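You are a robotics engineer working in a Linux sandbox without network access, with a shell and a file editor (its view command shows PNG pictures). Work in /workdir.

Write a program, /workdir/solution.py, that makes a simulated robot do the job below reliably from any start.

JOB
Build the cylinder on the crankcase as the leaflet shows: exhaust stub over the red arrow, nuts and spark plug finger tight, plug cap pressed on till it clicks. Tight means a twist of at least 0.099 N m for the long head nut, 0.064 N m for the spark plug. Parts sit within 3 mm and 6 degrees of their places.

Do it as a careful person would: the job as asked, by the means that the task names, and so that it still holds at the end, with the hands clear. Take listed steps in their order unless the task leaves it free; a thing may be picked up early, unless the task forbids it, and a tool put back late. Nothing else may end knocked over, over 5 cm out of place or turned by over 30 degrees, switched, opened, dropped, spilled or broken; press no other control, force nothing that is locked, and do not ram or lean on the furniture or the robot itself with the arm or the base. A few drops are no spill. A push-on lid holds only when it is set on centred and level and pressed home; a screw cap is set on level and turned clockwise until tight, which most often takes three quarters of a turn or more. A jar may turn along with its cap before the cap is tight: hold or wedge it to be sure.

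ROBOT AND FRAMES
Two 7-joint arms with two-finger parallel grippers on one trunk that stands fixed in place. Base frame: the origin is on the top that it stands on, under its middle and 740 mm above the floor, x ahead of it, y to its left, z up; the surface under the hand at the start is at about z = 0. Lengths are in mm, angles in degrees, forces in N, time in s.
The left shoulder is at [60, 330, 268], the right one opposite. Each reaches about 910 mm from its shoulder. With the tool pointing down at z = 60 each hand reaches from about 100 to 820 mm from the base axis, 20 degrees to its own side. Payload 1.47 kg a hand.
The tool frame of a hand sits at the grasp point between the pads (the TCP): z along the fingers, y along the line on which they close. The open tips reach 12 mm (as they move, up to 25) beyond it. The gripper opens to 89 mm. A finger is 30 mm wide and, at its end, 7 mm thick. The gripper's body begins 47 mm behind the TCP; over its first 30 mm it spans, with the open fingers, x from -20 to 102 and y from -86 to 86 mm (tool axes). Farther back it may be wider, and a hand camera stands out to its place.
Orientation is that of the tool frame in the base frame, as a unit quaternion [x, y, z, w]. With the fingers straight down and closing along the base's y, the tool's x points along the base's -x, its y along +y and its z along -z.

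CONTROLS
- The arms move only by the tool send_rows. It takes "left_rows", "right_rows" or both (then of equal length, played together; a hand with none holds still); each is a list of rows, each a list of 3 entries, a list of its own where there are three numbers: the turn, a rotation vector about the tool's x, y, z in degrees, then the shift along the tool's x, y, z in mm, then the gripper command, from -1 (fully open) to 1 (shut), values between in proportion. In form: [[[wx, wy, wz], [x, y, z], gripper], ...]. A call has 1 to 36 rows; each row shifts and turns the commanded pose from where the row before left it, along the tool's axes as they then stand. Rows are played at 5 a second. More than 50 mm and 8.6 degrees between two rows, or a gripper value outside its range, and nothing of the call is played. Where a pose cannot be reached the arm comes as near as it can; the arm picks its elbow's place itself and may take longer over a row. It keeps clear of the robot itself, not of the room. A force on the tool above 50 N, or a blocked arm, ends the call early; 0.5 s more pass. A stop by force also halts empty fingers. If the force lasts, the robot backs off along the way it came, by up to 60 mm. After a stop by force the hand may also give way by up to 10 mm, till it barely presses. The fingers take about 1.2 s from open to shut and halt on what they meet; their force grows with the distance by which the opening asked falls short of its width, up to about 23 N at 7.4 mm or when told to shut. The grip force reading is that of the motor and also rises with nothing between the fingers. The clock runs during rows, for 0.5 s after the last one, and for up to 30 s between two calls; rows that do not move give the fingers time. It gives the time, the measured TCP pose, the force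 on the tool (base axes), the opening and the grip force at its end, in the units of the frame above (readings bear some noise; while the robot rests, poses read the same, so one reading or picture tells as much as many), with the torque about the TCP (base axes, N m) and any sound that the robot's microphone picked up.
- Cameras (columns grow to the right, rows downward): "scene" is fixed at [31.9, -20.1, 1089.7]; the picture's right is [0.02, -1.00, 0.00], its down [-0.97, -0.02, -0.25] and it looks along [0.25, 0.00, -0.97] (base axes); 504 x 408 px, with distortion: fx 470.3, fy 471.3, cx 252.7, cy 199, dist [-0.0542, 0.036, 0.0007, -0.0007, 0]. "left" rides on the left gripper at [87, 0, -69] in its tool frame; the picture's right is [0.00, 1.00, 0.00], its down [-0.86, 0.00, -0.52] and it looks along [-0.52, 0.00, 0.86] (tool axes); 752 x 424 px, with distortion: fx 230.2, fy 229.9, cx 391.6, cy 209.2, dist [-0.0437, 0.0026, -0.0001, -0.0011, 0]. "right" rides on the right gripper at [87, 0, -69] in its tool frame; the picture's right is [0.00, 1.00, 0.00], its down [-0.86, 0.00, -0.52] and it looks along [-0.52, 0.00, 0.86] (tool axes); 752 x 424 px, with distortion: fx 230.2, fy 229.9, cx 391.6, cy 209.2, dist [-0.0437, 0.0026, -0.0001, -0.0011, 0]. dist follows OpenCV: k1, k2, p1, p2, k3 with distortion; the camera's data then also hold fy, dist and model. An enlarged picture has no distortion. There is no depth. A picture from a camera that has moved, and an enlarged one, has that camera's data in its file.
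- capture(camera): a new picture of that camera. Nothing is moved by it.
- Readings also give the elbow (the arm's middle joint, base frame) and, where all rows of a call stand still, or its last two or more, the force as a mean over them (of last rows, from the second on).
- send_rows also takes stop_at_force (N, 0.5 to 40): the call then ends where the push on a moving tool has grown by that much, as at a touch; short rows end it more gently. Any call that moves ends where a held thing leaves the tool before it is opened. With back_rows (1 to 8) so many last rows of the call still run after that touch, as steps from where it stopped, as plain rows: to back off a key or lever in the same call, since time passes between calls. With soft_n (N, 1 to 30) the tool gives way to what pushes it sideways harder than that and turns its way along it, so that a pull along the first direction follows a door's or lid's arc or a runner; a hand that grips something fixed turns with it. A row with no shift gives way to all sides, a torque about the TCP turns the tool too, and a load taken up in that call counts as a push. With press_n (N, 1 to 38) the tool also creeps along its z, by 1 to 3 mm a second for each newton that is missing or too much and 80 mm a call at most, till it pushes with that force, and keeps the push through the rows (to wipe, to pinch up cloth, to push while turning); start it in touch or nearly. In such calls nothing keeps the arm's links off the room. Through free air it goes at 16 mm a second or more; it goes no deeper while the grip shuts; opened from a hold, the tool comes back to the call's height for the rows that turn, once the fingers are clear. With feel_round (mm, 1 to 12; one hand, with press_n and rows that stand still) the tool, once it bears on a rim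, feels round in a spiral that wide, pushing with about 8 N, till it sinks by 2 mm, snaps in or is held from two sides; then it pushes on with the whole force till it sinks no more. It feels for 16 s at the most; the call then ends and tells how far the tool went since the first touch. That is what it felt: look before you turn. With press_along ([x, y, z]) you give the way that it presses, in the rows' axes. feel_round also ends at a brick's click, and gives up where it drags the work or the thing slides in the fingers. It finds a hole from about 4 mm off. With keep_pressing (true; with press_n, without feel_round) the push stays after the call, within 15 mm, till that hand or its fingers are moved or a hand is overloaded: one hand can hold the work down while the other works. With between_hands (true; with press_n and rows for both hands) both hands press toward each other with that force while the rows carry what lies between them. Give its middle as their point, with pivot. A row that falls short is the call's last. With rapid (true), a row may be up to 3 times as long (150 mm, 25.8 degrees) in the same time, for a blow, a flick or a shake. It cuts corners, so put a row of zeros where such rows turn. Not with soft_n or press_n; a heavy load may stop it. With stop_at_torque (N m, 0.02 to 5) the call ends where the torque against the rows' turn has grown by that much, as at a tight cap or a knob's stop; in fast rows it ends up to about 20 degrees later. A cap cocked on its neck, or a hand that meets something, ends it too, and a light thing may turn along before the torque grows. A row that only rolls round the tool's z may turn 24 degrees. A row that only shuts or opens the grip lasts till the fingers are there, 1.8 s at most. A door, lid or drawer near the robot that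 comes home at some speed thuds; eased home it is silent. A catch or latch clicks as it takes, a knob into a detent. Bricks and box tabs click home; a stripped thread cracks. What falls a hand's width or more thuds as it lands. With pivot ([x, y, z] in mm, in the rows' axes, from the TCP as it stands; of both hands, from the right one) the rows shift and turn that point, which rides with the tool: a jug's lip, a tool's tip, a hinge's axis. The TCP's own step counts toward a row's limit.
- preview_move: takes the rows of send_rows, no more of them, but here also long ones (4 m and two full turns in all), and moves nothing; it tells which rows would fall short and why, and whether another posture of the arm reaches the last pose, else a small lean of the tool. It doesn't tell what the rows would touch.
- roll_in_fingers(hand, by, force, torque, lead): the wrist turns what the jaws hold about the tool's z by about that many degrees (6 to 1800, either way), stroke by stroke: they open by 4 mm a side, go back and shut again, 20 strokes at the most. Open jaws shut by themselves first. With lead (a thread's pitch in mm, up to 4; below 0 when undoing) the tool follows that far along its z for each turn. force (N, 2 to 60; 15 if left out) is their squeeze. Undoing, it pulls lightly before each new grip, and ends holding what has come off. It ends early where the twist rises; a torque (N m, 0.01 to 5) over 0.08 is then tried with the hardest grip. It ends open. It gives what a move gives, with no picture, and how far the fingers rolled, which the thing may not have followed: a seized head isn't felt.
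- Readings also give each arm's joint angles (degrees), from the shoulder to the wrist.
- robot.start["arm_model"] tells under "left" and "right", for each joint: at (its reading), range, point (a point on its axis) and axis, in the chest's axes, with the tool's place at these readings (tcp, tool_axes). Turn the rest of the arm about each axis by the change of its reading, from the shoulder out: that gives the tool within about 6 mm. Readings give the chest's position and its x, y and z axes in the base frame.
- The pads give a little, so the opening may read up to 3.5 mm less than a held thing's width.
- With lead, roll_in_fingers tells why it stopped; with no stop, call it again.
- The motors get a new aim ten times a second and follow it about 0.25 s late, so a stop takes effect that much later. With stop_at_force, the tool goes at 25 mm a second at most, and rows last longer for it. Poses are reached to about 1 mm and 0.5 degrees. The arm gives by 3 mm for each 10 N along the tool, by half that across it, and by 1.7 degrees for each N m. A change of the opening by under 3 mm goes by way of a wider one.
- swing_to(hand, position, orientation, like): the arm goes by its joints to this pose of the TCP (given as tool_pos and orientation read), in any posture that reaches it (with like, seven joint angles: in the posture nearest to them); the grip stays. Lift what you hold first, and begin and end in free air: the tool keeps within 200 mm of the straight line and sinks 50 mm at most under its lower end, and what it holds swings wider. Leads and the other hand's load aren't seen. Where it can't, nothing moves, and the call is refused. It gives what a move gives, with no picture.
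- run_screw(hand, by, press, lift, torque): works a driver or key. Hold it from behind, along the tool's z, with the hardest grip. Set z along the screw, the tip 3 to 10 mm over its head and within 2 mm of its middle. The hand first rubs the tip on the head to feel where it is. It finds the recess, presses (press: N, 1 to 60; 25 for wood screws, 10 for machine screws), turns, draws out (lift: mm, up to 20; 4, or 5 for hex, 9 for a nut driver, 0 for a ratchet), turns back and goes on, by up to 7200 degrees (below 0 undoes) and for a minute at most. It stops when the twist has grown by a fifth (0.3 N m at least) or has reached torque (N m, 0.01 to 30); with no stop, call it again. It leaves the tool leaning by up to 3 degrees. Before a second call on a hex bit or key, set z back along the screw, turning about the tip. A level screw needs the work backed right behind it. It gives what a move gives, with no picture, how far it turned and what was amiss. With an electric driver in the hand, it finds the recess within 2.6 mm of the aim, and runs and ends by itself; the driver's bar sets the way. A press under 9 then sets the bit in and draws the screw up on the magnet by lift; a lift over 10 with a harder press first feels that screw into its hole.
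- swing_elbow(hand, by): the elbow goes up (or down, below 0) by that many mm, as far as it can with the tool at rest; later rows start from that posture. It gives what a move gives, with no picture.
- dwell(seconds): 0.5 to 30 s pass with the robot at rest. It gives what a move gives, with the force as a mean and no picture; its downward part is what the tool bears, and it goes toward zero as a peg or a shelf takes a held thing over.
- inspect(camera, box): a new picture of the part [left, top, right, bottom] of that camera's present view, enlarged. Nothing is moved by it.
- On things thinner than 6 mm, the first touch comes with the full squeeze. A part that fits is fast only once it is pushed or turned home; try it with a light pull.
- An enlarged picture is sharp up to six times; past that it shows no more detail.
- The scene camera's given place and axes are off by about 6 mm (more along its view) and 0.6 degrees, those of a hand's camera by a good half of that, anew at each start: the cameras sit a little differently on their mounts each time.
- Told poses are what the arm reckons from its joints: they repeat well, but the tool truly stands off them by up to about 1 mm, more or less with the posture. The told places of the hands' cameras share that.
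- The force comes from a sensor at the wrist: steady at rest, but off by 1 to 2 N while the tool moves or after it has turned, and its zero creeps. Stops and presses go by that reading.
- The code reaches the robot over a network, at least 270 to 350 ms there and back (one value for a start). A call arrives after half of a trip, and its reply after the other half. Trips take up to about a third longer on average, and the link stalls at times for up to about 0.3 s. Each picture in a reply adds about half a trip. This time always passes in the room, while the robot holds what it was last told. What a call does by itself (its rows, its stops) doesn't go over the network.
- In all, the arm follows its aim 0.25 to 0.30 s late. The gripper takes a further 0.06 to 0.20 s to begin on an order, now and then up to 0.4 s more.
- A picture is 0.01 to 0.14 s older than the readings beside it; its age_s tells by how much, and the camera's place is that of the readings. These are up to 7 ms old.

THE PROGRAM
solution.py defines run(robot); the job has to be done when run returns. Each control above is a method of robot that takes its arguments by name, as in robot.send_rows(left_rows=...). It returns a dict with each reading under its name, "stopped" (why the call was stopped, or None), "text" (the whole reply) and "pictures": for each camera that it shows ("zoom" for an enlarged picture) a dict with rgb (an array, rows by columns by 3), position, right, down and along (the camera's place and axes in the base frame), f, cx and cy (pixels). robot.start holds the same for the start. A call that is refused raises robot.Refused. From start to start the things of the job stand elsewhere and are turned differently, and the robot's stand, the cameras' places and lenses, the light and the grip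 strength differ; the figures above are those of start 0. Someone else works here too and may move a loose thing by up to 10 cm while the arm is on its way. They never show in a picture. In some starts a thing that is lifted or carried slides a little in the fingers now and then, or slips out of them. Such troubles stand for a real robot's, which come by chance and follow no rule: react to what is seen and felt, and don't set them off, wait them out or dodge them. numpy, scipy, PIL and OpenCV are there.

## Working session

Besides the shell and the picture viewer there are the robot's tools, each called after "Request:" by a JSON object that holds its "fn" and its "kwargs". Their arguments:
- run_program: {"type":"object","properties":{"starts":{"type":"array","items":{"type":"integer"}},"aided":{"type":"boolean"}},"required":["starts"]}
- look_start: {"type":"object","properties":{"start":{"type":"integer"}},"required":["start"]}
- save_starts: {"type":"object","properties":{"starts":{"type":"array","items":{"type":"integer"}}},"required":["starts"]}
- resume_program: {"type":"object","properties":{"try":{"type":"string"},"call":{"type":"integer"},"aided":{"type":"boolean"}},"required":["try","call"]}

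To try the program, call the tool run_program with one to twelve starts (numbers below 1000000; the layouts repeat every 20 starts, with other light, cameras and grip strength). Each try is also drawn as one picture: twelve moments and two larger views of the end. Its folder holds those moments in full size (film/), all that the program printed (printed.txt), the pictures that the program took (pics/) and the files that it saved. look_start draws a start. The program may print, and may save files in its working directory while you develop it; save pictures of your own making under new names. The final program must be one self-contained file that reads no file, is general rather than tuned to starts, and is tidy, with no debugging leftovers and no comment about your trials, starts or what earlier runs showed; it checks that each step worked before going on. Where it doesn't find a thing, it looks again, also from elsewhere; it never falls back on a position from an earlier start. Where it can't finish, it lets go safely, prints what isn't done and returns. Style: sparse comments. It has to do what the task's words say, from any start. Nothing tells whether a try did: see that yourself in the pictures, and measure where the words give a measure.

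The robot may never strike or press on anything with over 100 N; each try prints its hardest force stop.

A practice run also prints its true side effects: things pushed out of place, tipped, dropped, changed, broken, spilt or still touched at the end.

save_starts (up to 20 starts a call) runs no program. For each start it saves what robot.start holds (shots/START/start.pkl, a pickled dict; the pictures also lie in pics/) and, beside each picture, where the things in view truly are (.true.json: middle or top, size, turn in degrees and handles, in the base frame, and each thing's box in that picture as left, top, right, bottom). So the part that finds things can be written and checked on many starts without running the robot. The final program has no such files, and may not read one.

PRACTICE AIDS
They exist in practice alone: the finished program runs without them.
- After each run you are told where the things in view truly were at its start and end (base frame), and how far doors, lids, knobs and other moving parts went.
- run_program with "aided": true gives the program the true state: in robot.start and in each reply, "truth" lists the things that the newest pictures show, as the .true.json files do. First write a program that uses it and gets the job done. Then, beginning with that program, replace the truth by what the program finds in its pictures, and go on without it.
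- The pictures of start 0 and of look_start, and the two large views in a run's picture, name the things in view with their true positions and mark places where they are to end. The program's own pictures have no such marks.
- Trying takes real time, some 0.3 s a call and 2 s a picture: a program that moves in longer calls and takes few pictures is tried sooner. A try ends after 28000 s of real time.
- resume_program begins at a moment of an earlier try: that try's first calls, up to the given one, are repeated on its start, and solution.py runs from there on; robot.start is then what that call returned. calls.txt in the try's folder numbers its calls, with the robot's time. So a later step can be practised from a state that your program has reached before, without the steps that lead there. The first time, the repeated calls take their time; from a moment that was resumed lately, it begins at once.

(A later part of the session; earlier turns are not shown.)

Request:
{"fn": "run_program", "kwargs": {"starts": [161,162,163,164,165,166,168,170,172,174,175,178], "aided": true}}

```text
start 161: the program ran to its end; ended at 184 s after 75 calls; force stops 0; side effects: none; picture: runs/024_start161/film.png
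truly, at the start (base frame, mm): green base gasket middle [283.0, 245.0, 18.0], turned -90.0 degrees; black cylinder barrel middle [441.0, 55.0, 43.0], turned 90.0 degrees; copper head gasket middle [410.0, 245.0, 18.0], turned -90.0 degrees; cylinder head middle [201.0, 124.0, 21.0], turned 117.0 degrees; hollow dowel middle [261.0, -423.0, 17.0], turned -162.0 degrees; hollow dowel middle [346.0, -235.0, 17.0], turned -34.0 degrees; head washer middle [260.0, -190.0, 18.0], turned -90.0 degrees; head washer middle [260.0, -245.0, 18.0], turned -90.0 degrees; head washer middle [260.0, -300.0, 18.0], turned -90.0 degrees; head washer middle [260.0, -355.0, 18.0], turned -90.0 degrees; long head nut middle [290.0, -255.0, 20.0], turned 167.0 degrees; long head nut middle [437.0, -243.0, 20.0], turned 124.0 degrees; long head nut middle [302.0, -165.0, 20.0], turned -81.0 degrees; long head nut middle [222.0, -204.0, 20.0], turned 114.0 degrees; spark plug middle [501.0, -301.0, 32.0], turned 160.0 degrees; red plug cap middle [453.0, -131.0, 38.0], turned 8.0 degrees
truly, at the end (base frame, mm): green base gasket middle [283.0, 244.0, 18.0], turned -90.0 degrees; black cylinder barrel middle [441.0, 55.0, 43.0], turned 90.0 degrees; copper head gasket middle [410.0, 245.0, 18.0], turned -90.0 degrees; cylinder head middle [201.0, 124.0, 21.0], turned 117.0 degrees; hollow dowel middle [261.0, -423.0, 17.0], turned -162.0 degrees; hollow dowel middle [346.0, -235.0, 17.0], turned -34.0 degrees; head washer middle [260.0, -190.0, 18.0], turned -90.0 degrees; head washer middle [260.0, -245.0, 18.0], turned -90.0 degrees; head washer middle [260.0, -300.0, 18.0], turned -90.0 degrees; head washer middle [260.0, -355.0, 18.0], turned -90.0 degrees; long head nut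 middle [290.0, -255.0, 20.0], turned 167.0 degrees; long head nut middle [437.0, -243.0, 20.0], turned 124.0 degrees; long head nut middle [302.0, -165.0, 20.0], turned -81.0 degrees; long head nut middle [222.0, -204.0, 20.0], turned 114.0 degrees; spark plug middle [501.0, -301.0, 32.0], turned 160.0 degrees; red plug cap middle [453.0, -131.0, 38.0], turned 8.0 degrees
base gasket 0 (45, 55, 35, -35) 2 6 OK
nospot

start 162: the program ran to its end; ended at 541 s after 198 calls; force stops 0; side effects: none; picture: runs/024_start162/film.png
truly, at the start (base frame, mm): green base gasket middle [283.0, 295.0, 18.0], turned -90.0 degrees; black cylinder barrel middle [409.0, 160.0, 43.0], turned -90.0 degrees; copper head gasket middle [410.0, 295.0, 18.0], turned -90.0 degrees; cylinder head middle [237.0, 174.0, 22.0], turned 131.0 degrees; hollow dowel middle [224.0, -338.0, 17.0], turned -136.0 degrees; hollow dowel middle [273.0, -103.0, 17.0], turned -151.0 degrees; head washer middle [260.0, -140.0, 18.0], turned -90.0 degrees; head washer middle [260.0, -195.0, 18.0], turned -90.0 degrees; head washer middle [260.0, -250.0, 18.0], turned -90.0 degrees; head washer middle [260.0, -305.0, 18.0], turned -90.0 degrees; long head nut middle [356.0, -187.0, 20.0], turned 125.0 degrees; long head nut middle [473.0, -233.0, 20.0], turned 65.0 degrees; long head nut middle [177.0, -336.0, 10.0], turned 8.0 degrees; long head nut middle [163.0, -154.0, 10.0], turned -73.0 degrees; spark plug middle [413.0, -88.0, 42.0], turned 57.0 degrees; red plug cap middle [241.0, -382.0, 38.0], turned -178.0 degrees
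truly, at the end (base frame, mm): green base gasket middle [283.0, 295.0, 18.0], turned -90.0 degrees; black cylinder barrel middle [409.0, 160.0, 43.0], turned -90.0 degrees; copper head gasket middle [410.0, 295.0, 18.0], turned -90.0 degrees; cylinder head middle [554.0, -341.0, 12.0], turned 30.0 degrees; hollow dowel middle [273.0, -103.0, 17.0], turned -151.0 degrees; head washer middle [260.0, -140.0, 18.0], turned -90.0 degrees; head washer middle [259.0, -194.0, 18.0], turned 21.0 degrees; head washer middle [260.0, -250.0, 18.0], turned -90.0 degrees; head washer middle [260.0, -305.0, 18.0], turned -90.0 degrees; long head nut middle [356.0, -187.0, 20.0], turned 125.0 degrees; long head nut middle [473.0, -233.0, 20.0], turned 65.0 degrees; spark plug middle [413.0, -88.0, 42.0], turned 57.0 degrees; red plug cap middle [241.0, -382.0, 38.0], turned -178.0 degrees; crankcase stand middle [300.0, -10.0, 93.0], turned -90.0 degrees; cylinder parts board middle [345.0, -10.0, 12.0], turned -90.0 degrees; cylinder leaflet middle [610.0, -13.0, 133.0], turned -92.0 degrees
the right arm did not get there (stopped in row 3 (right hand): the held thing left the tool; the commanded pose is now the measured one)
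the left arm did not get there (stopped in row 3 (left hand): the held thing left the tool; the commanded pose is now the measured one)
washer 10 (45, 55, 35, -35) 2 6 FAILED
washer 10 (35,) 2 6 OK
the fingers missed the washer
washer 0 (45, 55, 35, -35) 2 6 OK

start 163: the program ran to its end; ended at 574 s after 194 calls; force stops 0; side effects: none; picture: runs/024_start163/film.png
truly, at the start (base frame, mm): green base gasket middle [283.0, 395.0, 18.0], turned -90.0 degrees; black cylinder barrel middle [409.0, 260.0, 43.0], turned -90.0 degrees; copper head gasket middle [410.0, 395.0, 18.0], turned -90.0 degrees; cylinder head middle [201.0, 249.0, 21.0], turned -115.0 degrees; hollow dowel middle [359.0, -11.0, 17.0], turned 50.0 degrees; hollow dowel middle [299.0, -144.0, 17.0], turned -46.0 degrees; head washer middle [260.0, -40.0, 18.0], turned -90.0 degrees; head washer middle [260.0, -95.0, 18.0], turned -90.0 degrees; head washer middle [260.0, -150.0, 18.0], turned -90.0 degrees; head washer middle [260.0, -205.0, 18.0], turned -90.0 degrees; long head nut middle [338.0, -269.0, 20.0], turned -109.0 degrees; long head nut middle [180.0, 164.0, 10.0], turned 56.0 degrees; long head nut middle [470.0, 67.0, 20.0], turned -131.0 degrees; long head nut middle [402.0, -319.0, 7.0], turned 76.0 degrees; spark plug middle [213.0, -66.0, 42.0], turned -105.0 degrees; red plug cap middle [290.0, -263.0, 38.0], turned -79.0 degrees
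truly, at the end (base frame, mm): green base gasket middle [283.0, 395.0, 18.0], turned -90.0 degrees; black cylinder barrel middle [409.0, 260.0, 43.0], turned -90.0 degrees; copper head gasket middle [410.0, 395.0, 18.0], turned -90.0 degrees; cylinder head middle [201.0, 249.0, 21.0], turned -115.0 degrees; hollow dowel middle [359.0, -11.0, 17.0], turned 50.0 degrees; hollow dowel middle [299.0, -144.0, 17.0], turned -46.0 degrees; head washer middle [260.0, -54.0, 11.0], turned -90.0 degrees; head washer middle [260.0, -95.0, 18.0], turned -90.0 degrees; head washer middle [260.0, -150.0, 18.0], turned -90.0 degrees; head washer middle [272.0, -211.0, 16.0], turned 57.0 degrees; long head nut middle [338.0, -269.0, 20.0], turned -109.0 degrees; long head nut middle [180.0, 164.0, 10.0], turned 56.0 degrees; long head nut middle [470.0, 67.0, 20.0], turned -131.0 degrees; long head nut middle [402.0, -319.0, 7.0], turned 76.0 degrees; spark plug middle [554.0, 301.0, 32.0], turned -29.0 degrees; red plug cap middle [290.0, -263.0, 38.0], turned -79.0 degrees
the fingers missed the washer
washer 10 (45, 55, 35, -35) 3 6 OK
the left arm did not get there (stopped in row 4 (left hand): the held thing left the tool; the commanded pose is now the measured one)
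the left arm did not get there (stopped in row 3 (left hand): the held thing left the tool; the commanded pose is now the measured one)
washer 10 (55,) 2 6 FAILED
the left arm did not get there (stopped in row 7 (left hand): the held thing left the tool; the commanded pose is now the measured one)
washer 0 (45, 55, 35, -35) 3 6 OK

start 164: the program ran to its end; ended at 365 s after 127 calls; force stops 0; side effects: none; picture: runs/024_start164/film.png
truly, at the start (base frame, mm): green base gasket middle [283.0, 395.0, 18.0], turned -90.0 degrees; black cylinder barrel middle [409.0, 276.0, 43.0], turned 47.0 degrees; copper head gasket middle [410.0, 395.0, 18.0], turned -90.0 degrees; cylinder head middle [248.0, 275.0, 22.0], turned -100.0 degrees; hollow dowel middle [351.0, -136.0, 17.0], turned -59.0 degrees; hollow dowel middle [172.0, -22.0, 7.0], turned -8.0 degrees; head washer middle [260.0, -40.0, 18.0], turned -90.0 degrees; head washer middle [260.0, -95.0, 18.0], turned -90.0 degrees; head washer middle [260.0, -150.0, 18.0], turned -90.0 degrees; head washer middle [260.0, -205.0, 18.0], turned -90.0 degrees; long head nut middle [437.0, 132.0, 20.0], turned -112.0 degrees; long head nut middle [382.0, -33.0, 20.0], turned 76.0 degrees; long head nut middle [381.0, -192.0, 20.0], turned 28.0 degrees; long head nut middle [432.0, -17.0, 20.0], turned 104.0 degrees; spark plug middle [419.0, -98.0, 42.0], turned -147.0 degrees; red plug cap middle [424.0, -273.0, 38.0], turned -168.0 degrees
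truly, at the end (base frame, mm): green base gasket middle [283.0, 395.0, 18.0], turned -90.0 degrees; black cylinder barrel middle [409.0, 276.0, 43.0], turned 47.0 degrees; copper head gasket middle [410.0, 395.0, 18.0], turned -90.0 degrees; cylinder head middle [248.0, 275.0, 22.0], turned -100.0 degrees; hollow dowel middle [351.0, -136.0, 17.0], turned -59.0 degrees; hollow dowel middle [172.0, -22.0, 7.0], turned -8.0 degrees; head washer middle [260.0, -40.0, 18.0], turned -90.0 degrees; head washer middle [260.0, -96.0, 18.0], turned -69.0 degrees; head washer middle [260.0, -150.0, 18.0], turned -90.0 degrees; head washer middle [260.0, -205.0, 18.0], turned -90.0 degrees; long head nut middle [437.0, 132.0, 20.0], turned -112.0 degrees; long head nut middle [382.0, -33.0, 20.0], turned 76.0 degrees; long head nut middle [381.0, -192.0, 20.0], turned 28.0 degrees; long head nut middle [432.0, -17.0, 20.0], turned 104.0 degrees; spark plug middle [419.0, -98.0, 42.0], turned -147.0 degrees; red plug cap middle [424.0, -273.0, 38.0], turned -168.0 degrees
the fingers missed the washer
the fingers missed the washer
washer 10 (45, 55, 35, -35) 2 16 FAILED
the fingers missed the washer
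the fingers missed the washer
washer 10 (-35,) 2 6 FAILED
washer 0 (45, 55, 35, -35) 2 16 OK

start 165: the program ran to its end; ended at 363 s after 138 calls; force stops 0; side effects: none; picture: runs/024_start165/film.png
truly, at the start (base frame, mm): green base gasket middle [233.0, 295.0, 18.0], turned -90.0 degrees; black cylinder barrel middle [351.0, 176.0, 43.0], turned 103.0 degrees; copper head gasket middle [360.0, 295.0, 18.0], turned -90.0 degrees; cylinder head middle [204.0, 182.0, 22.0], turned 71.0 degrees; hollow dowel middle [408.0, -34.0, 17.0], turned 9.0 degrees; hollow dowel middle [144.0, -163.0, 7.0], turned -71.0 degrees; head washer middle [210.0, -140.0, 18.0], turned -90.0 degrees; head washer middle [210.0, -195.0, 18.0], turned -90.0 degrees; head washer middle [210.0, -250.0, 18.0], turned -90.0 degrees; head washer middle [210.0, -305.0, 18.0], turned -90.0 degrees; long head nut middle [274.0, -248.0, 20.0], turned -114.0 degrees; long head nut middle [229.0, -399.0, 20.0], turned 123.0 degrees; long head nut middle [304.0, -200.0, 20.0], turned 174.0 degrees; long head nut middle [342.0, 12.0, 20.0], turned -179.0 degrees; spark plug middle [117.0, -199.0, 32.0], turned 99.0 degrees; red plug cap middle [425.0, -295.0, 38.0], turned -11.0 degrees
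truly, at the end (base frame, mm): green base gasket middle [233.0, 295.0, 18.0], turned -90.0 degrees; black cylinder barrel middle [351.0, 176.0, 43.0], turned 103.0 degrees; copper head gasket middle [360.0, 295.0, 18.0], turned -90.0 degrees; cylinder head middle [204.0, 182.0, 22.0], turned 71.0 degrees; hollow dowel middle [408.0, -34.0, 17.0], turned 9.0 degrees; head washer middle [211.0, -139.0, 18.0], turned -90.0 degrees; head washer middle [394.0, 51.0, 11.0], turned 32.0 degrees; head washer middle [210.0, -250.0, 18.0], turned -90.0 degrees; head washer middle [210.0, -305.0, 18.0], turned -90.0 degrees; long head nut middle [274.0, -248.0, 20.0], turned -114.0 degrees; long head nut middle [229.0, -399.0, 20.0], turned 123.0 degrees; long head nut middle [304.0, -200.0, 20.0], turned 174.0 degrees; long head nut middle [342.0, 12.0, 20.0], turned -179.0 degrees; spark plug middle [117.0, -199.0, 32.0], turned 99.0 degrees; red plug cap middle [425.0, -295.0, 38.0], turned -11.0 degrees; crankcase stand middle [250.0, -10.0, 93.0], turned -90.0 degrees
washer 0 (45, 55, 35, -35) 2 6 OK
washer 10 (45, 55, 35, -35) 1 6 OK
the left arm did not get there (stopped in row 3 (left hand): the held thing left the tool; the commanded pose is now the measured one)
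washer 10 (45, 55, 35, -35) 2 4 OK

start 166: the program ran to its end; ended at 387 s after 140 calls; force stops 0; side effects: none; picture: runs/024_start166/film.png
truly, at the start (base frame, mm): green base gasket middle [283.0, 345.0, 18.0], turned -90.0 degrees; black cylinder barrel middle [433.0, 58.0, 43.0], turned -178.0 degrees; copper head gasket middle [410.0, 345.0, 18.0], turned -90.0 degrees; cylinder head middle [203.0, 192.0, 21.0], turned -61.0 degrees; hollow dowel middle [164.0, -206.0, 7.0], turned -4.0 degrees; hollow dowel middle [179.0, 30.0, 7.0], turned -66.0 degrees; head washer middle [260.0, -90.0, 18.0], turned -90.0 degrees; head washer middle [260.0, -145.0, 18.0], turned -90.0 degrees; head washer middle [260.0, -200.0, 18.0], turned -90.0 degrees; head washer middle [260.0, -255.0, 18.0], turned -90.0 degrees; long head nut middle [223.0, -221.0, 20.0], turned 165.0 degrees; long head nut middle [392.0, -311.0, 20.0], turned 84.0 degrees; long head nut middle [334.0, -264.0, 20.0], turned -177.0 degrees; long head nut middle [435.0, -274.0, 20.0], turned -110.0 degrees; spark plug middle [451.0, -83.0, 42.0], turned -67.0 degrees; red plug cap middle [464.0, -165.0, 38.0], turned -61.0 degrees
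truly, at the end (base frame, mm): green base gasket middle [283.0, 345.0, 18.0], turned -90.0 degrees; black cylinder barrel middle [433.0, 58.0, 43.0], turned -178.0 degrees; copper head gasket middle [410.0, 345.0, 18.0], turned -90.0 degrees; cylinder head middle [203.0, 192.0, 21.0], turned -61.0 degrees; hollow dowel middle [164.0, -206.0, 7.0], turned -4.0 degrees; hollow dowel middle [179.0, 30.0, 7.0], turned -66.0 degrees; head washer middle [260.0, -90.0, 18.0], turned -90.0 degrees; head washer middle [260.0, -145.0, 18.0], turned -90.0 degrees; head washer middle [258.0, -200.0, 18.0], turned 157.0 degrees; head washer middle [260.0, -255.0, 18.0], turned -90.0 degrees; long head nut middle [223.0, -221.0, 20.0], turned 165.0 degrees; long head nut middle [392.0, -311.0, 20.0], turned 84.0 degrees; long head nut middle [334.0, -264.0, 20.0], turned -177.0 degrees; long head nut middle [435.0, -274.0, 20.0], turned -110.0 degrees; spark plug middle [451.0, -83.0, 42.0], turned -67.0 degrees; red plug cap middle [464.0, -165.0, 38.0], turned -61.0 degrees
washer 10 (55,) 3 16 OK
the left arm did not get there (stopped in row 3 (left hand): the held thing left the tool; the commanded pose is now the measured one)
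the left arm did not get there (stopped in row 4 (left hand): the held thing left the tool; the commanded pose is now the measured one)
washer 10 (45, 55, 35, -35) 2 6 FAILED
washer 10 (35,) 3 16 OK

start 168: the program ran to its end; ended at 315 s after 130 calls; force stops 0; side effects: none; picture: runs/024_start168/film.png
truly, at the start (base frame, mm): green base gasket middle [233.0, 295.0, 18.0], turned -90.0 degrees; black cylinder barrel middle [359.0, 160.0, 43.0], turned -90.0 degrees; copper head gasket middle [360.0, 295.0, 18.0], turned -90.0 degrees; cylinder head middle [199.0, 182.0, 22.0], turned 69.0 degrees; hollow dowel middle [444.0, 59.0, 7.0], turned -173.0 degrees; head washer middle [210.0, -140.0, 18.0], turned -90.0 degrees; head washer middle [210.0, -195.0, 18.0], turned -90.0 degrees; head washer middle [210.0, -250.0, 18.0], turned -90.0 degrees; head washer middle [210.0, -305.0, 18.0], turned -90.0 degrees; long head nut middle [124.0, 7.0, 10.0], turned 168.0 degrees; long head nut middle [273.0, -415.0, 10.0], turned -22.0 degrees; long head nut middle [330.0, -182.0, 20.0], turned 92.0 degrees; long head nut middle [428.0, -46.0, 20.0], turned 48.0 degrees; spark plug middle [381.0, 16.0, 42.0], turned 50.0 degrees; red plug cap middle [305.0, -117.0, 38.0], turned -178.0 degrees; cylinder leaflet middle [567.0, 1.0, 133.0], turned -88.0 degrees
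truly, at the end (base frame, mm): green base gasket middle [487.0, -276.0, 1.0], turned 1.0 degrees; black cylinder barrel middle [359.0, 160.0, 43.0], turned -90.0 degrees; copper head gasket middle [360.0, 295.0, 18.0], turned -90.0 degrees; cylinder head middle [199.0, 182.0, 22.0], turned 69.0 degrees; hollow dowel middle [130.0, -126.0, 7.0], turned -21.0 degrees; hollow dowel middle [444.0, 59.0, 7.0], turned -173.0 degrees; head washer middle [210.0, -140.0, 18.0], turned -90.0 degrees; head washer middle [210.0, -195.0, 18.0], turned -90.0 degrees; head washer middle [210.0, -250.0, 18.0], turned -90.0 degrees; head washer middle [210.0, -305.0, 18.0], turned -90.0 degrees; long head nut middle [124.0, 7.0, 10.0], turned 168.0 degrees; long head nut middle [273.0, -415.0, 10.0], turned -22.0 degrees; long head nut middle [330.0, -182.0, 20.0], turned 92.0 degrees; long head nut middle [428.0, -46.0, 20.0], turned 48.0 degrees; spark plug middle [381.0, 16.0, 42.0], turned 50.0 degrees; red plug cap middle [305.0, -117.0, 38.0], turned -178.0 degrees
base gasket 10 (55,) 2 6 OK
base gasket 10 (-35,) 2 6 OK
the fingers missed the base gasket
the fingers missed the base gasket
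base gasket 10 (45, 55, 35, -35) 2 12 FAILED
DEV ABORT Trouble('the right arm did not get there (out of reach)')

start 170: the program ran to its end; ended at 275 s after 116 calls; force stops 0; side effects: none; picture: runs/024_start170/film.png
truly, at the start (base frame, mm): green base gasket middle [283.0, 345.0, 18.0], turned -90.0 degrees; black cylinder barrel middle [403.0, 190.0, 43.0], turned 21.0 degrees; copper head gasket middle [410.0, 345.0, 18.0], turned -90.0 degrees; cylinder head middle [273.0, 180.0, 22.0], turned 91.0 degrees; hollow dowel middle [196.0, -101.0, 7.0], turned -35.0 degrees; hollow dowel middle [470.0, -130.0, 17.0], turned 1.0 degrees; head washer middle [260.0, -90.0, 18.0], turned -90.0 degrees; head washer middle [260.0, -145.0, 18.0], turned -90.0 degrees; head washer middle [260.0, -200.0, 18.0], turned -90.0 degrees; head washer middle [260.0, -255.0, 18.0], turned -90.0 degrees; long head nut middle [338.0, -287.0, 20.0], turned 164.0 degrees; long head nut middle [403.0, -131.0, 20.0], turned 167.0 degrees; long head nut middle [438.0, -227.0, 20.0], turned 92.0 degrees; long head nut middle [187.0, -248.0, 10.0], turned 126.0 degrees; spark plug middle [428.0, 45.0, 42.0], turned -128.0 degrees; red plug cap middle [200.0, -287.0, 28.0], turned 45.0 degrees
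truly, at the end (base frame, mm): green base gasket middle [283.0, 345.0, 18.0], turned -90.0 degrees; black cylinder barrel middle [403.0, 190.0, 43.0], turned 21.0 degrees; copper head gasket middle [566.0, 335.0, 1.0], turned -89.0 degrees; cylinder head middle [273.0, 180.0, 22.0], turned 91.0 degrees; hollow dowel middle [196.0, -101.0, 7.0], turned -35.0 degrees; hollow dowel middle [470.0, -130.0, 17.0], turned 1.0 degrees; head washer middle [260.0, -90.0, 18.0], turned -90.0 degrees; head washer middle [260.0, -145.0, 18.0], turned -90.0 degrees; head washer middle [260.0, -200.0, 18.0], turned -90.0 degrees; head washer middle [260.0, -255.0, 18.0], turned -90.0 degrees; long head nut middle [338.0, -287.0, 20.0], turned 164.0 degrees; long head nut middle [403.0, -131.0, 20.0], turned 167.0 degrees; long head nut middle [438.0, -227.0, 20.0], turned 92.0 degrees; long head nut middle [187.0, -248.0, 10.0], turned 126.0 degrees; spark plug middle [428.0, 45.0, 42.0], turned -128.0 degrees; red plug cap middle [200.0, -287.0, 28.0], turned 45.0 degrees
the head gasket is not where it was seen
the fingers missed the head gasket
head gasket 10 (45, 55, 35, -35) 2 6 FAILED
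the fingers missed the head gasket
the fingers missed the head gasket
head gasket 10 (35,) 2 6 FAILED
the fingers missed the head gasket
the fingers missed the head gasket
head gasket 0 (45, 55, 35, -35) 2 6 FAILED

start 172: the program ran to its end; ended at 261 s after 111 calls; force stops 0; side effects: none; picture: runs/024_start172/film.png
truly, at the start (base frame, mm): green base gasket middle [233.0, 295.0, 18.0], turned -90.0 degrees; black cylinder barrel middle [359.0, 160.0, 43.0], turned -90.0 degrees; copper head gasket middle [360.0, 295.0, 18.0], turned -90.0 degrees; cylinder head middle [122.0, 131.0, 18.0], turned -66.0 degrees; hollow dowel middle [418.0, -28.0, 17.0], turned 158.0 degrees; hollow dowel middle [386.0, -93.0, 17.0], turned 17.0 degrees; head washer middle [210.0, -140.0, 18.0], turned -90.0 degrees; head washer middle [210.0, -195.0, 18.0], turned -90.0 degrees; head washer middle [210.0, -250.0, 18.0], turned -90.0 degrees; head washer middle [210.0, -305.0, 18.0], turned -90.0 degrees; long head nut middle [178.0, -113.0, 20.0], turned 7.0 degrees; long head nut middle [129.0, -121.0, 10.0], turned 105.0 degrees; long head nut middle [371.0, -180.0, 20.0], turned -144.0 degrees; long head nut middle [177.0, -150.0, 20.0], turned 95.0 degrees; spark plug middle [442.0, -294.0, 32.0], turned 149.0 degrees; red plug cap middle [239.0, -357.0, 38.0], turned -171.0 degrees
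truly, at the end (base frame, mm): green base gasket middle [233.0, 295.0, 18.0], turned -90.0 degrees; black cylinder barrel middle [321.0, 171.0, 43.0], turned -89.0 degrees; copper head gasket middle [488.0, 281.0, 1.0], turned -91.0 degrees; cylinder head middle [122.0, 131.0, 18.0], turned -66.0 degrees; hollow dowel middle [418.0, -28.0, 17.0], turned 158.0 degrees; hollow dowel middle [386.0, -93.0, 17.0], turned 17.0 degrees; head washer middle [210.0, -140.0, 18.0], turned -90.0 degrees; head washer middle [210.0, -195.0, 18.0], turned -90.0 degrees; head washer middle [210.0, -250.0, 18.0], turned -90.0 degrees; head washer middle [210.0, -305.0, 18.0], turned -90.0 degrees; long head nut middle [178.0, -113.0, 20.0], turned 7.0 degrees; long head nut middle [129.0, -121.0, 10.0], turned 105.0 degrees; long head nut middle [371.0, -180.0, 20.0], turned -144.0 degrees; long head nut middle [177.0, -150.0, 20.0], turned 95.0 degrees; spark plug middle [442.0, -294.0, 32.0], turned 149.0 degrees; red plug cap middle [239.0, -357.0, 38.0], turned -171.0 degrees
the left arm did not get there (stopped in row 3 (left hand): the held thing left the tool; the commanded pose is now the measured one)
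the fingers missed the head gasket
head gasket 10 (45, 55, 35, -35) 3 6 FAILED
no hand can get at the head gasket
no hand can get at the head gasket
head gasket 10 (55,) 2 6 FAILED
the fingers missed the head gasket
the fingers missed the head gasket
head gasket 0 (45, 55, 35, -35) 2 6 FAILED

start 174: the program ran to its end; ended at 371 s after 152 calls; force stops 0; side effects: none; picture: runs/024_start174/film.png
truly, at the start (base frame, mm): green base gasket middle [283.0, 295.0, 18.0], turned -90.0 degrees; black cylinder barrel middle [447.0, 5.0, 43.0], turned -174.0 degrees; copper head gasket middle [410.0, 295.0, 18.0], turned -90.0 degrees; cylinder head middle [346.0, 145.0, 22.0], turned 137.0 degrees; hollow dowel middle [461.0, -200.0, 17.0], turned 80.0 degrees; hollow dowel middle [417.0, -238.0, 17.0], turned -55.0 degrees; head washer middle [260.0, -140.0, 18.0], turned -90.0 degrees; head washer middle [260.0, -195.0, 18.0], turned -90.0 degrees; head washer middle [260.0, -250.0, 18.0], turned -90.0 degrees; head washer middle [260.0, -305.0, 18.0], turned -90.0 degrees; long head nut middle [448.0, -111.0, 20.0], turned -108.0 degrees; long head nut middle [352.0, -347.0, 20.0], turned -163.0 degrees; long head nut middle [226.0, -225.0, 20.0], turned -17.0 degrees; long head nut middle [193.0, -150.0, 10.0], turned 76.0 degrees; spark plug middle [200.0, -266.0, 32.0], turned -91.0 degrees; red plug cap middle [164.0, -75.0, 28.0], turned -154.0 degrees
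truly, at the end (base frame, mm): green base gasket middle [283.0, 295.0, 18.0], turned -90.0 degrees; black cylinder barrel middle [447.0, 5.0, 43.0], turned -174.0 degrees; copper head gasket middle [336.0, -173.0, 11.0], turned -92.0 degrees; cylinder head middle [346.0, 145.0, 22.0], turned 137.0 degrees; hollow dowel middle [461.0, -200.0, 17.0], turned 80.0 degrees; hollow dowel middle [417.0, -238.0, 17.0], turned -55.0 degrees; head washer middle [260.0, -140.0, 18.0], turned -90.0 degrees; head washer middle [260.0, -195.0, 18.0], turned -90.0 degrees; head washer middle [260.0, -250.0, 18.0], turned -90.0 degrees; head washer middle [260.0, -305.0, 18.0], turned -90.0 degrees; long head nut middle [448.0, -111.0, 20.0], turned -108.0 degrees; long head nut middle [352.0, -347.0, 20.0], turned -163.0 degrees; long head nut middle [226.0, -225.0, 20.0], turned -17.0 degrees; long head nut middle [193.0, -150.0, 10.0], turned 76.0 degrees; spark plug middle [200.0, -266.0, 32.0], turned -91.0 degrees; red plug cap middle [164.0, -75.0, 28.0], turned -154.0 degrees
the fingers missed the head gasket
the fingers missed the head gasket
head gasket 10 (45, 55, 35, -35) 2 12 FAILED
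the fingers missed the head gasket
the right arm did not get there (stopped in row 3 (right hand): the held thing left the tool; the commanded pose is now the measured one)
head gasket 10 (-35,) 2 6 FAILED
the fingers missed the head gasket
the fingers missed the head gasket
head gasket 0 (45, 55, 35, -35) 2 6 FAILED

start 175: the program ran to its end; ended at 291 s after 115 calls; force stops 0; side effects: none; picture: runs/024_start175/film.png
truly, at the start (base frame, mm): green base gasket middle [283.0, 345.0, 18.0], turned -90.0 degrees; black cylinder barrel middle [422.0, 200.0, 43.0], turned 139.0 degrees; copper head gasket middle [410.0, 345.0, 18.0], turned -90.0 degrees; cylinder head middle [218.0, 214.0, 22.0], turned 63.0 degrees; hollow dowel middle [166.0, -240.0, 7.0], turned -110.0 degrees; hollow dowel middle [415.0, -357.0, 7.0], turned -102.0 degrees; head washer middle [260.0, -90.0, 18.0], turned -90.0 degrees; head washer middle [260.0, -145.0, 18.0], turned -90.0 degrees; head washer middle [260.0, -200.0, 18.0], turned -90.0 degrees; head washer middle [260.0, -255.0, 18.0], turned -90.0 degrees; long head nut middle [163.0, 58.0, 10.0], turned 165.0 degrees; long head nut middle [448.0, 90.0, 20.0], turned 110.0 degrees; long head nut middle [334.0, -267.0, 20.0], turned 46.0 degrees; long head nut middle [466.0, -184.0, 20.0], turned -60.0 degrees; spark plug middle [357.0, -135.0, 42.0], turned 164.0 degrees; red plug cap middle [342.0, -339.0, 38.0], turned -31.0 degrees
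truly, at the end (base frame, mm): green base gasket middle [283.0, 345.0, 18.0], turned -90.0 degrees; black cylinder barrel middle [422.0, 200.0, 43.0], turned 139.0 degrees; copper head gasket middle [558.0, 306.0, 1.0], turned -88.0 degrees; cylinder head middle [218.0, 214.0, 22.0], turned 63.0 degrees; hollow dowel middle [166.0, -240.0, 7.0], turned -110.0 degrees; hollow dowel middle [415.0, -357.0, 7.0], turned -102.0 degrees; head washer middle [260.0, -90.0, 18.0], turned -90.0 degrees; head washer middle [260.0, -145.0, 18.0], turned -90.0 degrees; head washer middle [260.0, -200.0, 18.0], turned -90.0 degrees; head washer middle [260.0, -255.0, 18.0], turned -90.0 degrees; long head nut middle [163.0, 58.0, 10.0], turned 165.0 degrees; long head nut middle [448.0, 90.0, 20.0], turned 110.0 degrees; long head nut middle [334.0, -267.0, 20.0], turned 46.0 degrees; long head nut middle [466.0, -184.0, 20.0], turned -60.0 degrees; spark plug middle [357.0, -135.0, 42.0], turned 164.0 degrees; red plug cap middle [342.0, -339.0, 38.0], turned -31.0 degrees
the left arm did not get there (stopped in row 3 (left hand): the held thing left the tool; the commanded pose is now the measured one)
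the fingers missed the head gasket
head gasket 0 (45, 55, 35, -35) 2 6 FAILED
the fingers missed the head gasket
the fingers missed the head gasket
head gasket 10 (45, 55, 35, -35) 1 6 FAILED
the left arm did not get there (stopped in row 3 (left hand): the held thing left the tool; the commanded pose is now the measured one)
the head gasket is not where it was seen
head gasket 10 (45, 55, 35, -35) 2 4 FAILED

start 178: the program ran to its end; ended at 157 s after 65 calls; force stops 0; side effects: none; picture: runs/024_start178/film.png
truly, at the start (base frame, mm): green base gasket middle [283.0, 345.0, 18.0], turned -90.0 degrees; black cylinder barrel middle [409.0, 210.0, 43.0], turned -90.0 degrees; copper head gasket middle [410.0, 345.0, 18.0], turned -90.0 degrees; cylinder head middle [202.0, 205.0, 21.0], turned -52.0 degrees; hollow dowel middle [450.0, 68.0, 17.0], turned 117.0 degrees; hollow dowel middle [177.0, 51.0, 7.0], turned 126.0 degrees; head washer middle [260.0, -90.0, 18.0], turned -90.0 degrees; head washer middle [260.0, -145.0, 18.0], turned -90.0 degrees; head washer middle [260.0, -200.0, 18.0], turned -90.0 degrees; head washer middle [260.0, -255.0, 18.0], turned -90.0 degrees; long head nut middle [419.0, -34.0, 20.0], turned -8.0 degrees; long head nut middle [172.0, -189.0, 10.0], turned -147.0 degrees; long head nut middle [314.0, -111.0, 20.0], turned 146.0 degrees; long head nut middle [424.0, -232.0, 20.0], turned 158.0 degrees; spark plug middle [441.0, -171.0, 42.0], turned -155.0 degrees; red plug cap middle [447.0, 12.0, 38.0], turned 80.0 degrees
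truly, at the end (base frame, mm): green base gasket middle [280.0, 345.0, 18.0], turned -90.0 degrees; black cylinder barrel middle [409.0, 210.0, 43.0], turned -90.0 degrees; copper head gasket middle [410.0, 345.0, 18.0], turned -90.0 degrees; cylinder head middle [202.0, 205.0, 21.0], turned -52.0 degrees; hollow dowel middle [450.0, 68.0, 17.0], turned 117.0 degrees; hollow dowel middle [177.0, 51.0, 7.0], turned 126.0 degrees; head washer middle [260.0, -90.0, 18.0], turned -90.0 degrees; head washer middle [260.0, -145.0, 18.0], turned -90.0 degrees; head washer middle [260.0, -200.0, 18.0], turned -90.0 degrees; head washer middle [260.0, -255.0, 18.0], turned -90.0 degrees; long head nut middle [419.0, -34.0, 20.0], turned -8.0 degrees; long head nut middle [172.0, -189.0, 10.0], turned -147.0 degrees; long head nut middle [314.0, -111.0, 20.0], turned 146.0 degrees; long head nut middle [424.0, -232.0, 20.0], turned 158.0 degrees; spark plug middle [441.0, -171.0, 42.0], turned -155.0 degrees; red plug cap middle [447.0, 12.0, 38.0], turned 80.0 degrees
the fingers met something on their way to the base gasket
nospot
```

```bash
cd /workdir && cat dev/o.sh; for s in 178 170; do echo "#### $s"; grep -v "^\[[0-9]* [0-9]*s\]  rec.*zzzz" runs/024_start$s/out.txt | awk '/ plan /{p=1} p' | cut -c1-230 | head -70; done
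```

```text
# o.sh start [from [to]] : compact log of the last run of that start
d=$(ls -d runs/*_start$1 | tail -1); [ -d "runs/$1" ] && d=runs/$1
grep '^\[' $d/out.txt | awk -v a=${2:-0} -v b=${3:-99999} '{n=substr($1,2)+0; if(n>=a&&n<=b)print}' | sed "s/ \+/ /g; s/\[ /[/g; s/send_rows //; s/'stop_at_force': /F/; s/stopped in row //; s/ (left hand)//; s/ (right hand)//; s/ t180.0//g; s/ [0-9.]*s$//; s/'//g; s/TRUE d/T/; s/ y-\?0 t0.0//; s/,//g" | cut -c1-${W:-200}
#### 178
[37 70s]  plan right fit 29.5 [281.5 345.5  27.9] y90 t180.0 open 88.8 -> [300.4  39.3  82.9] y89 t180.0 0.1s
[39 81s]  rec base gasket v21 [281.5 345.5  17.5] 1.0 [283.5 344.3  17. ] y-1 t0.0 TRUE d[-0.5  0.7  0.5] y0 t0 0.2s
[39 81s]  plan right fit 28.41 [283.5 344.3  27.9] y89 t180.0 open 88.8 -> [300.4  39.3  82.9] y89 t180.0 0.1s
[40 85s] RECOVER the fingers met something on their way to the base gasket [289.3 344.8  41.6] y89 t179.6 88.9 [ 67.2  66.7  10.   44.3 -10.1  69.7 -14.5]
[43 95s] scan v22 missing [('base gasket', 1)] 0.2s
[50 110s]  rec base gasket v24 [280.  348.   10.7] 1.0 [281.9 345.5  17. ] y-0 t0.0 TRUE d[ 1.1 -0.5  0.5] y0 t0 0.6s
[50 110s] scan v23 missing [] 0.7s
[50 110s]  plan right fit 43.84 [281.9 345.5  27.9] y-0 t180.0 open 88.8 -> [300.4  39.3  82.9] y-1 t180.0 0.2s
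[54 123s]  plan right fit 29.83 [281.9 345.5  27.9] y-0 t180.0 open 88.8 -> [300.4  39.3  82.9] y-1 t180.0 0.1s
[56 130s]  rec base gasket v25 [281.9 345.5  17.5] 1.0 [283.5 344.4  17. ] y-1 t0.0 TRUE d[-0.5  0.6  0.5] y0 t0 0.2s
[56 130s]  plan right fit 28.42 [283.5 344.4  27.9] y-1 t180.0 open 88.8 -> [300.4  39.3  82.9] y-1 t180.0 0.1s
[60 139s]  grasped 80.0 [-0.4  0.   0.1] [ 65.9  62.4  15.   42.7 -13.3  76.3  76.5]
[60 139s] == base gasket 10 (45, 55, 35, -35) 2 6
[60 139s] RECOVER nospot [279.8 343.9 102.6] y-0 t179.7 80.0 [ 65.9  62.4  15.   42.7 -13.3  76.3  76.5]
[64 151s]  put down [284.8 344.3  22.4] y-0 t0.0 [ 66.2  62.4  14.3  42.6 -12.6  76.2  76.2]
[64 151s] RECOVER nospot [280.7 344.3 102.6] y-0 t179.7 88.9 [ 66.2  62.4  14.3  42.6 -12.6  76.2  76.2]
[65 157s] end real 256
#### 170
[42 76s]  plan left fit 18.75 [408.6 345.7  32.9] y0 t180.0 open 74 -> [299.4  40.8 154.9] y-90 t180.0 0.1s
[46 89s]  plan left fit 4.76 [408.6 345.7  32.9] y0 t180.0 open 74 -> [299.4  40.8 154.9] y-90 t180.0 0.2s
[48 93s]  rec head gasket v25 [408.6 345.7  17.5] 0.99 [409.4 345.8  17. ] y0 t0.0 TRUE d[ 0.6 -0.8  0.5] y0 t0 0.3s
[48 93s]  plan left fit 4.05 [409.4 345.8  32.9] y0 t180.0 open 74 -> [299.4  40.8 154.9] y-90 t180.0 0.2s
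[52 103s]  grasped 62.0 [-0.   0.   0.5] [ 11.9 -11.3 -14.8 151.   -4.6  40.1   0.8]
[52 103s] == head gasket 10 (45, 55, 35, -35) 2 6
[54 109s]   > send_rows {} ['heard: thud'] [560.5, 338.9, 116.1] [0.1, -0.1, 0.1] 74.4
[54 109s] dropped at [559. 340.   0.]
[57 114s]  rec head gasket v27 [558.  336.   10.7] 0.98 [560.2 339.6  -0. ] y0 t0.0 TRUE d[ 1.8 -0.6  0.5] y0 t0 0.4s
[57 114s] scan v26 missing [] 0.6s
[57 114s]  plan left scoop 84.48 [560.2 343.4  25. ] y-90 t135.0 az-90 open 74 -> [409.6 349.6  43. ] y-90 t135.0 az-90 0.6s
[59 121s]  rec head gasket v28 [560.2 339.6   0.5] 0.54 [561.5 338.3   0. ] y0 t0.0 TRUE d[0.5 0.7 0.5] y0 t0 0.9s
[59 121s] RECOVER the head gasket is not where it was seen [562.  413.  111.2] y-90 t135.0 az-90 74.0 [   2.3   35.4  -35.1  100.    55.9   87.4 -144.7]
[62 128s]  rec head gasket v30 [558.  336.   10.7] 0.99 [560.6 339.6  -0. ] y0 t0.0 TRUE d[ 1.4 -0.6  0.5] y0 t0 0.5s
[62 128s] scan v29 missing [] 0.7s
[62 128s]  plan left scoop 84.48 [560.6 343.4  25. ] y-90 t135.0 az-90 open 74 -> [409.6 349.6  43. ] y-90 t135.0 az-90 0.6s
[64 136s]  rec head gasket v31 [560.6 339.6   0.5] 0.98 [561.3 338.3   0. ] y0 t0.0 TRUE d[0.7 0.7 0.5] y0 t0 0.3s
[64 136s]  plan left scoop 81.4 [561.3 342.1  25. ] y-90 t135.0 az-90 open 74 -> [409.6 349.6  43. ] y-90 t135.0 az-90 0.8s
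[67 146s]   > send_rows {'stop_at_force': 3} ['stopped in row 7 (left hand): touch'] [561.5, 342.1, 23.0] [0.1, 0.0, 0.8] 74.0
[69 149s]   > send_rows {} ['stopped in row 2 (left hand): the held thing left the tool'] [562.9, 344.3, 27.5] [-0.2, 0.2, 0.0] 55.6
[69 149s] RECOVER the fingers missed the head gasket [562.9 344.3  27.5] y-90 t135.2 az-90 55.6 [   8.7   40.8  -31.5  106.5   64.4   76.8 -148.6]
[70 155s] == head gasket 10 (35,) 2 6
[73 160s]  rec head gasket v33 [558.  336.   10.7] 0.99 [561.5 339.6  -0. ] y0 t0.0 TRUE d[ 1.5 -1.6  0.5] y0 t0 0.6s
[73 160s] scan v32 missing [] 0.7s
[73 160s]  plan left scoop 129.35 [561.5 339.   25.3] y-90 t145.0 az-90 open 74 -> [409.6 345.2  43.3] y-90 t145.0 az-90 1.0s
[75 168s]  rec head gasket v34 [561.5 339.6   0.5] 0.91 [562.3 338.4   0. ] y1 t0.0 TRUE d[ 0.7 -0.4  0.5] y0 t0 0.3s
[75 168s]  plan left scoop 126.33 [562.3 337.8  25.3] y-89 t145.0 az-89 open 74 -> [409.6 345.2  43.3] y-90 t145.0 az-90 1.3s
[78 179s]   > send_rows {'stop_at_force': 3} ['stopped in row 8 (left hand): touch'] [563.0, 338.2, 22.8] [0.0, 0.1, 0.8] 74.4
[80 182s] RECOVER the fingers missed the head gasket [563.5 339.1  27.4] y-89 t145.1 az-89 54.8 [  14.6   36.1  -32.   111.    59.9   65.7 -143.3]
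[81 183s]   > send_rows {'stop_at_force': 15} ['stopped in row 4 (left hand): the held thing left the tool'] [561.3, 336.8, 29.3] [0.7, -0.1, 0.4] 58.8
[84 188s]  rec head gasket v36 [558.  336.   10.7] 0.99 [561.3 339.   -0. ] y1 t0.0 TRUE d[ 1.7 -1.   0.5] y0 t0 0.4s
[84 188s] scan v35 missing [] 0.5s
[84 188s]  plan left scoop 154.35 [561.3 338.4  25.3] y-89 t145.0 az-89 open 74 -> [409.6 345.2  43.3] y-90 t145.0 az-90 0.7s
[86 196s]  rec head gasket v37 [561.3 339.    0.5] 0.89 [562.4 338.    0. ] y1 t0.0 TRUE d[ 0.6 -0.   0.5] y0 t0 0.2s
[86 196s]  plan left scoop 151.33 [562.4 337.4  25.3] y-89 t145.0 az-89 open 74 -> [409.6 345.2  43.3] y-90 t145.0 az-90 1.0s
[89 206s]   > send_rows {'stop_at_force': 3} ['stopped in row 6 (left hand): touch'] [562.7, 337.8, 23.0] [0.1, 0.1, 0.3] 74.0
[91 209s]   > send_rows {} ['stopped in row 2 (left hand): the held thing left the tool'] [563.2, 339.0, 28.0] [-0.3, 0.2, 0.9] 53.6
[91 209s] RECOVER the fingers missed the head gasket [563.2 339.   28. ] y-89 t144.8 az-89 53.6 [  12.8   35.5  -30.   111.    58.9   65.2 -143. ]
[92 214s] == head gasket 0 (45, 55, 35, -35) 2 6
[95 219s]  rec head gasket v39 [558.  336.   10.7] 0.99 [562.6 338.3  -0. ] y1 t0.0 TRUE d[ 1.4 -1.3  0.5] y1 t0 0.4s
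[95 219s] scan v38 missing [] 0.5s
[95 219s]  plan left scoop 109.35 [562.6 337.7  25.3] y91 t145.0 az-89 open 74 -> [409.  345.8  43.3] y-0 t145.0 az180 0.6s
[97 226s]  rec head gasket v40 [562.6 338.3   0.5] 0.96 [563.1 336.7   0. ] y1 t0.0 TRUE d[0.9 0.3 0.5] y1 t0 0.3s
[97 226s]  plan left scoop 108.14 [563.1 336.1  25.3] y91 t145.0 az-89 open 74 -> [409.  345.8  43.3] y-0 t145.0 az180 0.6s
[100 235s]   > send_rows {'stop_at_force': 3} ['stopped in row 6 (left hand): touch'] [563.7, 336.7, 23.0] [-0.1, 0.0, 0.4] 74.0
[102 238s]   > send_rows {} ['stopped in row 2 (left hand): the held thing left the tool'] [564.3, 338.1, 28.0] [-0.1, -0.4, 1.3] 53.6
[102 238s] RECOVER the fingers missed the head gasket [564.3 338.1  28. ] y91 t145.1 az-89 53.6 [  3.9  32.9 -19.2 111.7  53.5  60.3  40.2]
[106 248s]  rec head gasket v42 [558.  336.   10.7] 0.99 [563.9 337.8  -0. ] y1 t0.0 TRUE d[ 1.1 -0.8  0.5] y0 t0 0.3s
[106 248s] scan v41 missing [] 0.4s
[106 248s]  plan left scoop 134.35 [563.9 337.2  25.3] y91 t145.0 az-89 open 74 -> [409.  345.8  43.3] y-0 t145.0 az180 0.8s
[108 255s]  rec head gasket v43 [563.9 337.8   0.5] 0.96 [564.4 336.1   0. ] y1 t0.0 TRUE d[0.6 0.9 0.5] y0 t0 0.2s
[108 255s]  plan left scoop 133.14 [564.4 335.5  25.3] y91 t145.0 az-89 open 74 -> [409.  345.8  43.3] y-0 t145.0 az180 0.8s
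[111 264s]   > send_rows {'stop_at_force': 3} ['stopped in row 6 (left hand): touch'] [565.4, 335.7, 23.0] [-0.4, 0.1, 0.7] 74.0
[113 267s] RECOVER the fingers missed the head gasket [566.9 336.8  27.6] y91 t145.3 az-89 54.4 [  4.8  33.3 -20.  111.3  54.   60.4  40. ]
[114 269s]   > send_rows {'stop_at_force': 15} ['stopped in row 4 (left hand): the held thing left the tool'] [564.7, 334.7, 30.0] [0.2, 0.0, 0.1] 58.8
[114 269s] RECOVER head gasket [564.7 334.7  30. ] y91 t145.2 az-90 58.8 [  5.   32.7 -20.  111.7  53.6  60.6  40.4]
[116 274s] end real 446
```

```bash
cd /workdir && cat dev/e8.py; cat dev/x8.sh; grep -h -i "inner" runs/023_start*/out.txt | cut -c1-220 | head -40
```

```text
def _down(job,arm):
    part=arm.load; grip=Grip(inv(arm.held),round(arm.width),min(OPEN,round(arm.width)+9),0,'stand')
    spots=[s for s in job.scene.free_spots(part) if s[1]>-150] or job.scene.free_spots(part)
    g=spot_for(job.scene,job.scene.things(),arm,part,grip,spots)[1]
    job.put_down(arm,part.pose if g is None else g); return part
def _st(arm,w,z0=0): log('     ',w,'gap',arm.gap,'z',arm.place[2]-z0,arm.reply[arm.side+'_wrist_force'],'ff',arm.reply[arm.side+'_finger_force'])
def _above(job,arm,part,opening,lean=0,aside=0,turn=0):
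    arm.set_opening(opening)
    for k in range(2):
        f=(wrap(heading(part.pose[:3,0]),90) if part.kind.large else 0)+turn
        T=pinching(part.pose[:3,3],f,lean,opening,aside)
        if k==0: job.travel(arm,shifted(T,45*Z)); job.examine(arm,part)
    return T
def _touch(arm,T):
    arm.move(shifted(T,8*Z)); T=shifted(T,arm.lag*[1,1,0])
    arm.feel(*(shifted(T,-Z*d) for d in range(-5,6)),force=3); return placed(T,[*T[:2,3],arm.place[2]])
def _attempt(job,arm,part,opening,asks,pre,lean=0,aside=0,height=None,turn=0):
    log('TRY',part.kind.name,opening,asks,'pre',pre,'lean',lean,aside,height)
    T=_above(job,arm,part,opening,lean,aside,turn); z0=T[2,3]
    if height is None: T=_touch(arm,T)
    else: T=shifted(T,Z*height); arm.move(T,T)
    _st(arm,'touch',z0)
    if pre: arm.move(shifted(T,-Z*pre))
    for a in asks: arm.open_to(a); _st(arm,a,z0)
    g=arm.gap
    arm.send(arm.rows([shifted(T,20*Z)],5)); _st(arm,'up',z0)
    arm.send(arm.rows([shifted(T,[0,0,90]),shifted(T,[40,0,130]),shifted(T,[0,0,90]),shifted(T,40*Z),shifted(T,40*Z)]))
    arm.look(apply(arm.tool,25*Z),part.kind.radius+30)
    log('   RESULT gap',arm.gap,_tr(part.kind,part.pose))
    arm.feel(shifted(T,2*Z),force=3); arm.open_to(opening); arm.move(shifted(T,45*Z))
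def _drag(job,arm,part,offset,opening,pre,by):
    log('DRAG',part.kind.name,offset,opening,pre,by)
    T=_above(job,arm,part,opening)@pose(offset); z0=T[2,3]; T=shifted(_touch(arm,T),-Z*pre); _st(arm,'touch',z0)
    U=T@pose(by); arm.send(arm.rows([T,U,U],4)); _st(arm,'dragged',z0); arm.move(shifted(arm.aim,45*Z))
    arm.look(apply(arm.tool,60*Z),part.kind.radius+50); log('   RESULT moved',(U-T)[:3,3],_tr(part.kind,part.pose))
    if _TRUTH[0]:
        ts=[t['centre'] for t in _TRUTH[0] if part.kind.name in t['name']]
        if ts: part.pose=placed(part.pose,[*min(ts,key=lambda c:norm(c-part.centre))[:2],part.pose[2,3]])
def _profile(job,arm,part):
    spot=job.scene.free_spots(part)[0]; arm.set_opening(0)
    for ax,a in (Y,0),(Y,-15),(Y,25),(Y,45),(X,-12),(X,-25),(X,-35),(X,-42):
        T=hand_down(spot,0)@spin(ax,a)@pose(-Z*tip_reach(0))
        low=apply(T,hand_points(0)[0])[:,2].min()-spot[2]; T=shifted(T,-Z*low)
        job.travel(arm,shifted(T,60*Z)); U=_touch(arm,T); arm.move(shifted(U,-1.5*Z)); arm.send([arm.row()]*3)
        log('PROFILE',ax,a,'model low',low); _st(arm,'',T[2,3]); arm.move(shifted(T,60*Z))
def _run(robot):
    job,arm=quick(robot); n=job.n
    kind=washer if n in (1,2,3,4,5,6) else base_gasket if n in (7,8,9) else head_gasket
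    job.scene.parts.sort(key=lambda p:-p.centre[1])
    if n==5:
        part=job.scene.loose(washer)[0]; _profile(job,arm,part)
    elif n!=6: part=_down(job,job.take(kind,kind.seats[0])[0])
    A=lambda *a,**k:_attempt(job,arm,part,*a,**k); D=lambda *a:_drag(job,arm,part,*a)
    todo={1:[(A,24,[14],1),(A,24,[12.5],2),(A,24,[13],4),(A,24,[11],7),(A,24,[15],0.5)],
     2:[(A,24,[20.5,17.4,14.3],1),(A,24,[20,16.8,13.6,10.4],2),(A,24,[19,15.8,12.6,9.4,6.2],6),(A,24,[17,14,0],10)],
     3:[(A,24,[14],1,45,15),(A,24,[12],2,45,15),(A,24,[13],2,20,14),(A,24,[13],2,-25,-14),(A,24,[13],2,4,12)],
     4:[(D,[0,0,0],0,2,[25,0,0]),(D,[0,0,0],0,1,[-25,0,0]),(D,[-28,0,0],5,0.8,[30,0,0]),(D,[0,20,0],0,0.8,[0,-30,0]),(D,[0,0,0],20,0.8,[0,25,0])],
     5:[],6:[],
     7:[(A,8,[24],1),(A,8,[28],2),(A,8,[40],2),(A,8,[22,25.2],4)],
     8:[(A,OPEN,[78],-2),(A,OPEN,[77],0),(A,OPEN,[75],2),(D,[0,0,0],8,0.8,[30,0,0]),(D,[0,0,0],8,0.8,[0,-30,0]),(D,[0,0,0],55,1,[-30,0,0])],
     9:[(A,24,[37],1,25,15),(A,24,[42],2,45,15),(A,OPEN,[77],-1,45,15),(A,OPEN,[74],0,45,15)],
     10:[(A,3,[18],1),(A,3,[22],2),(A,3,[34],2),(A,3,[16,19.2],4)],
     11:[(A,70,[60],0),(A,70,[58],2),(A,20,[33],1,-25,-15),(D,[0,0,0],3,0.8,[30,0,0]),(D,[0,0,0],44,1,[-30,0,0])]}[n]
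    if n==6:
        for part,hs in zip(job.scene.loose(washer),((-2,-1.2,-0.6,0,0.5),(-2.5,-1.8,-1.2,-0.6))):
            for h in hs:
                try: _attempt(job,arm,part,24,[13.5] if len(hs)==5 else [0],0,height=h)
                except (Trouble,ValueError) as e: log(e); break
    for f,*a in todo:
        try: f(*a)
        except Trouble as e: log(e); job.scene.parts+=[part]*(part not in job.scene.parts)
for s in "$@"; do echo; echo "#### $s"; W=160 sh dev/o.sh $s | grep -v " rec \|plan \|cal\|leaflet\|crankcase\|F3\|grasped\|put down" | sed 's/^\[[0-9]* [0-9]*s\] //; s/ gap / g/; s/stops so far.*hardest/HARD/' | tr '\n' '|' | sed 's/|\(TRY\|DRAG\|PROFILE\)/\n\1/g'; done
```

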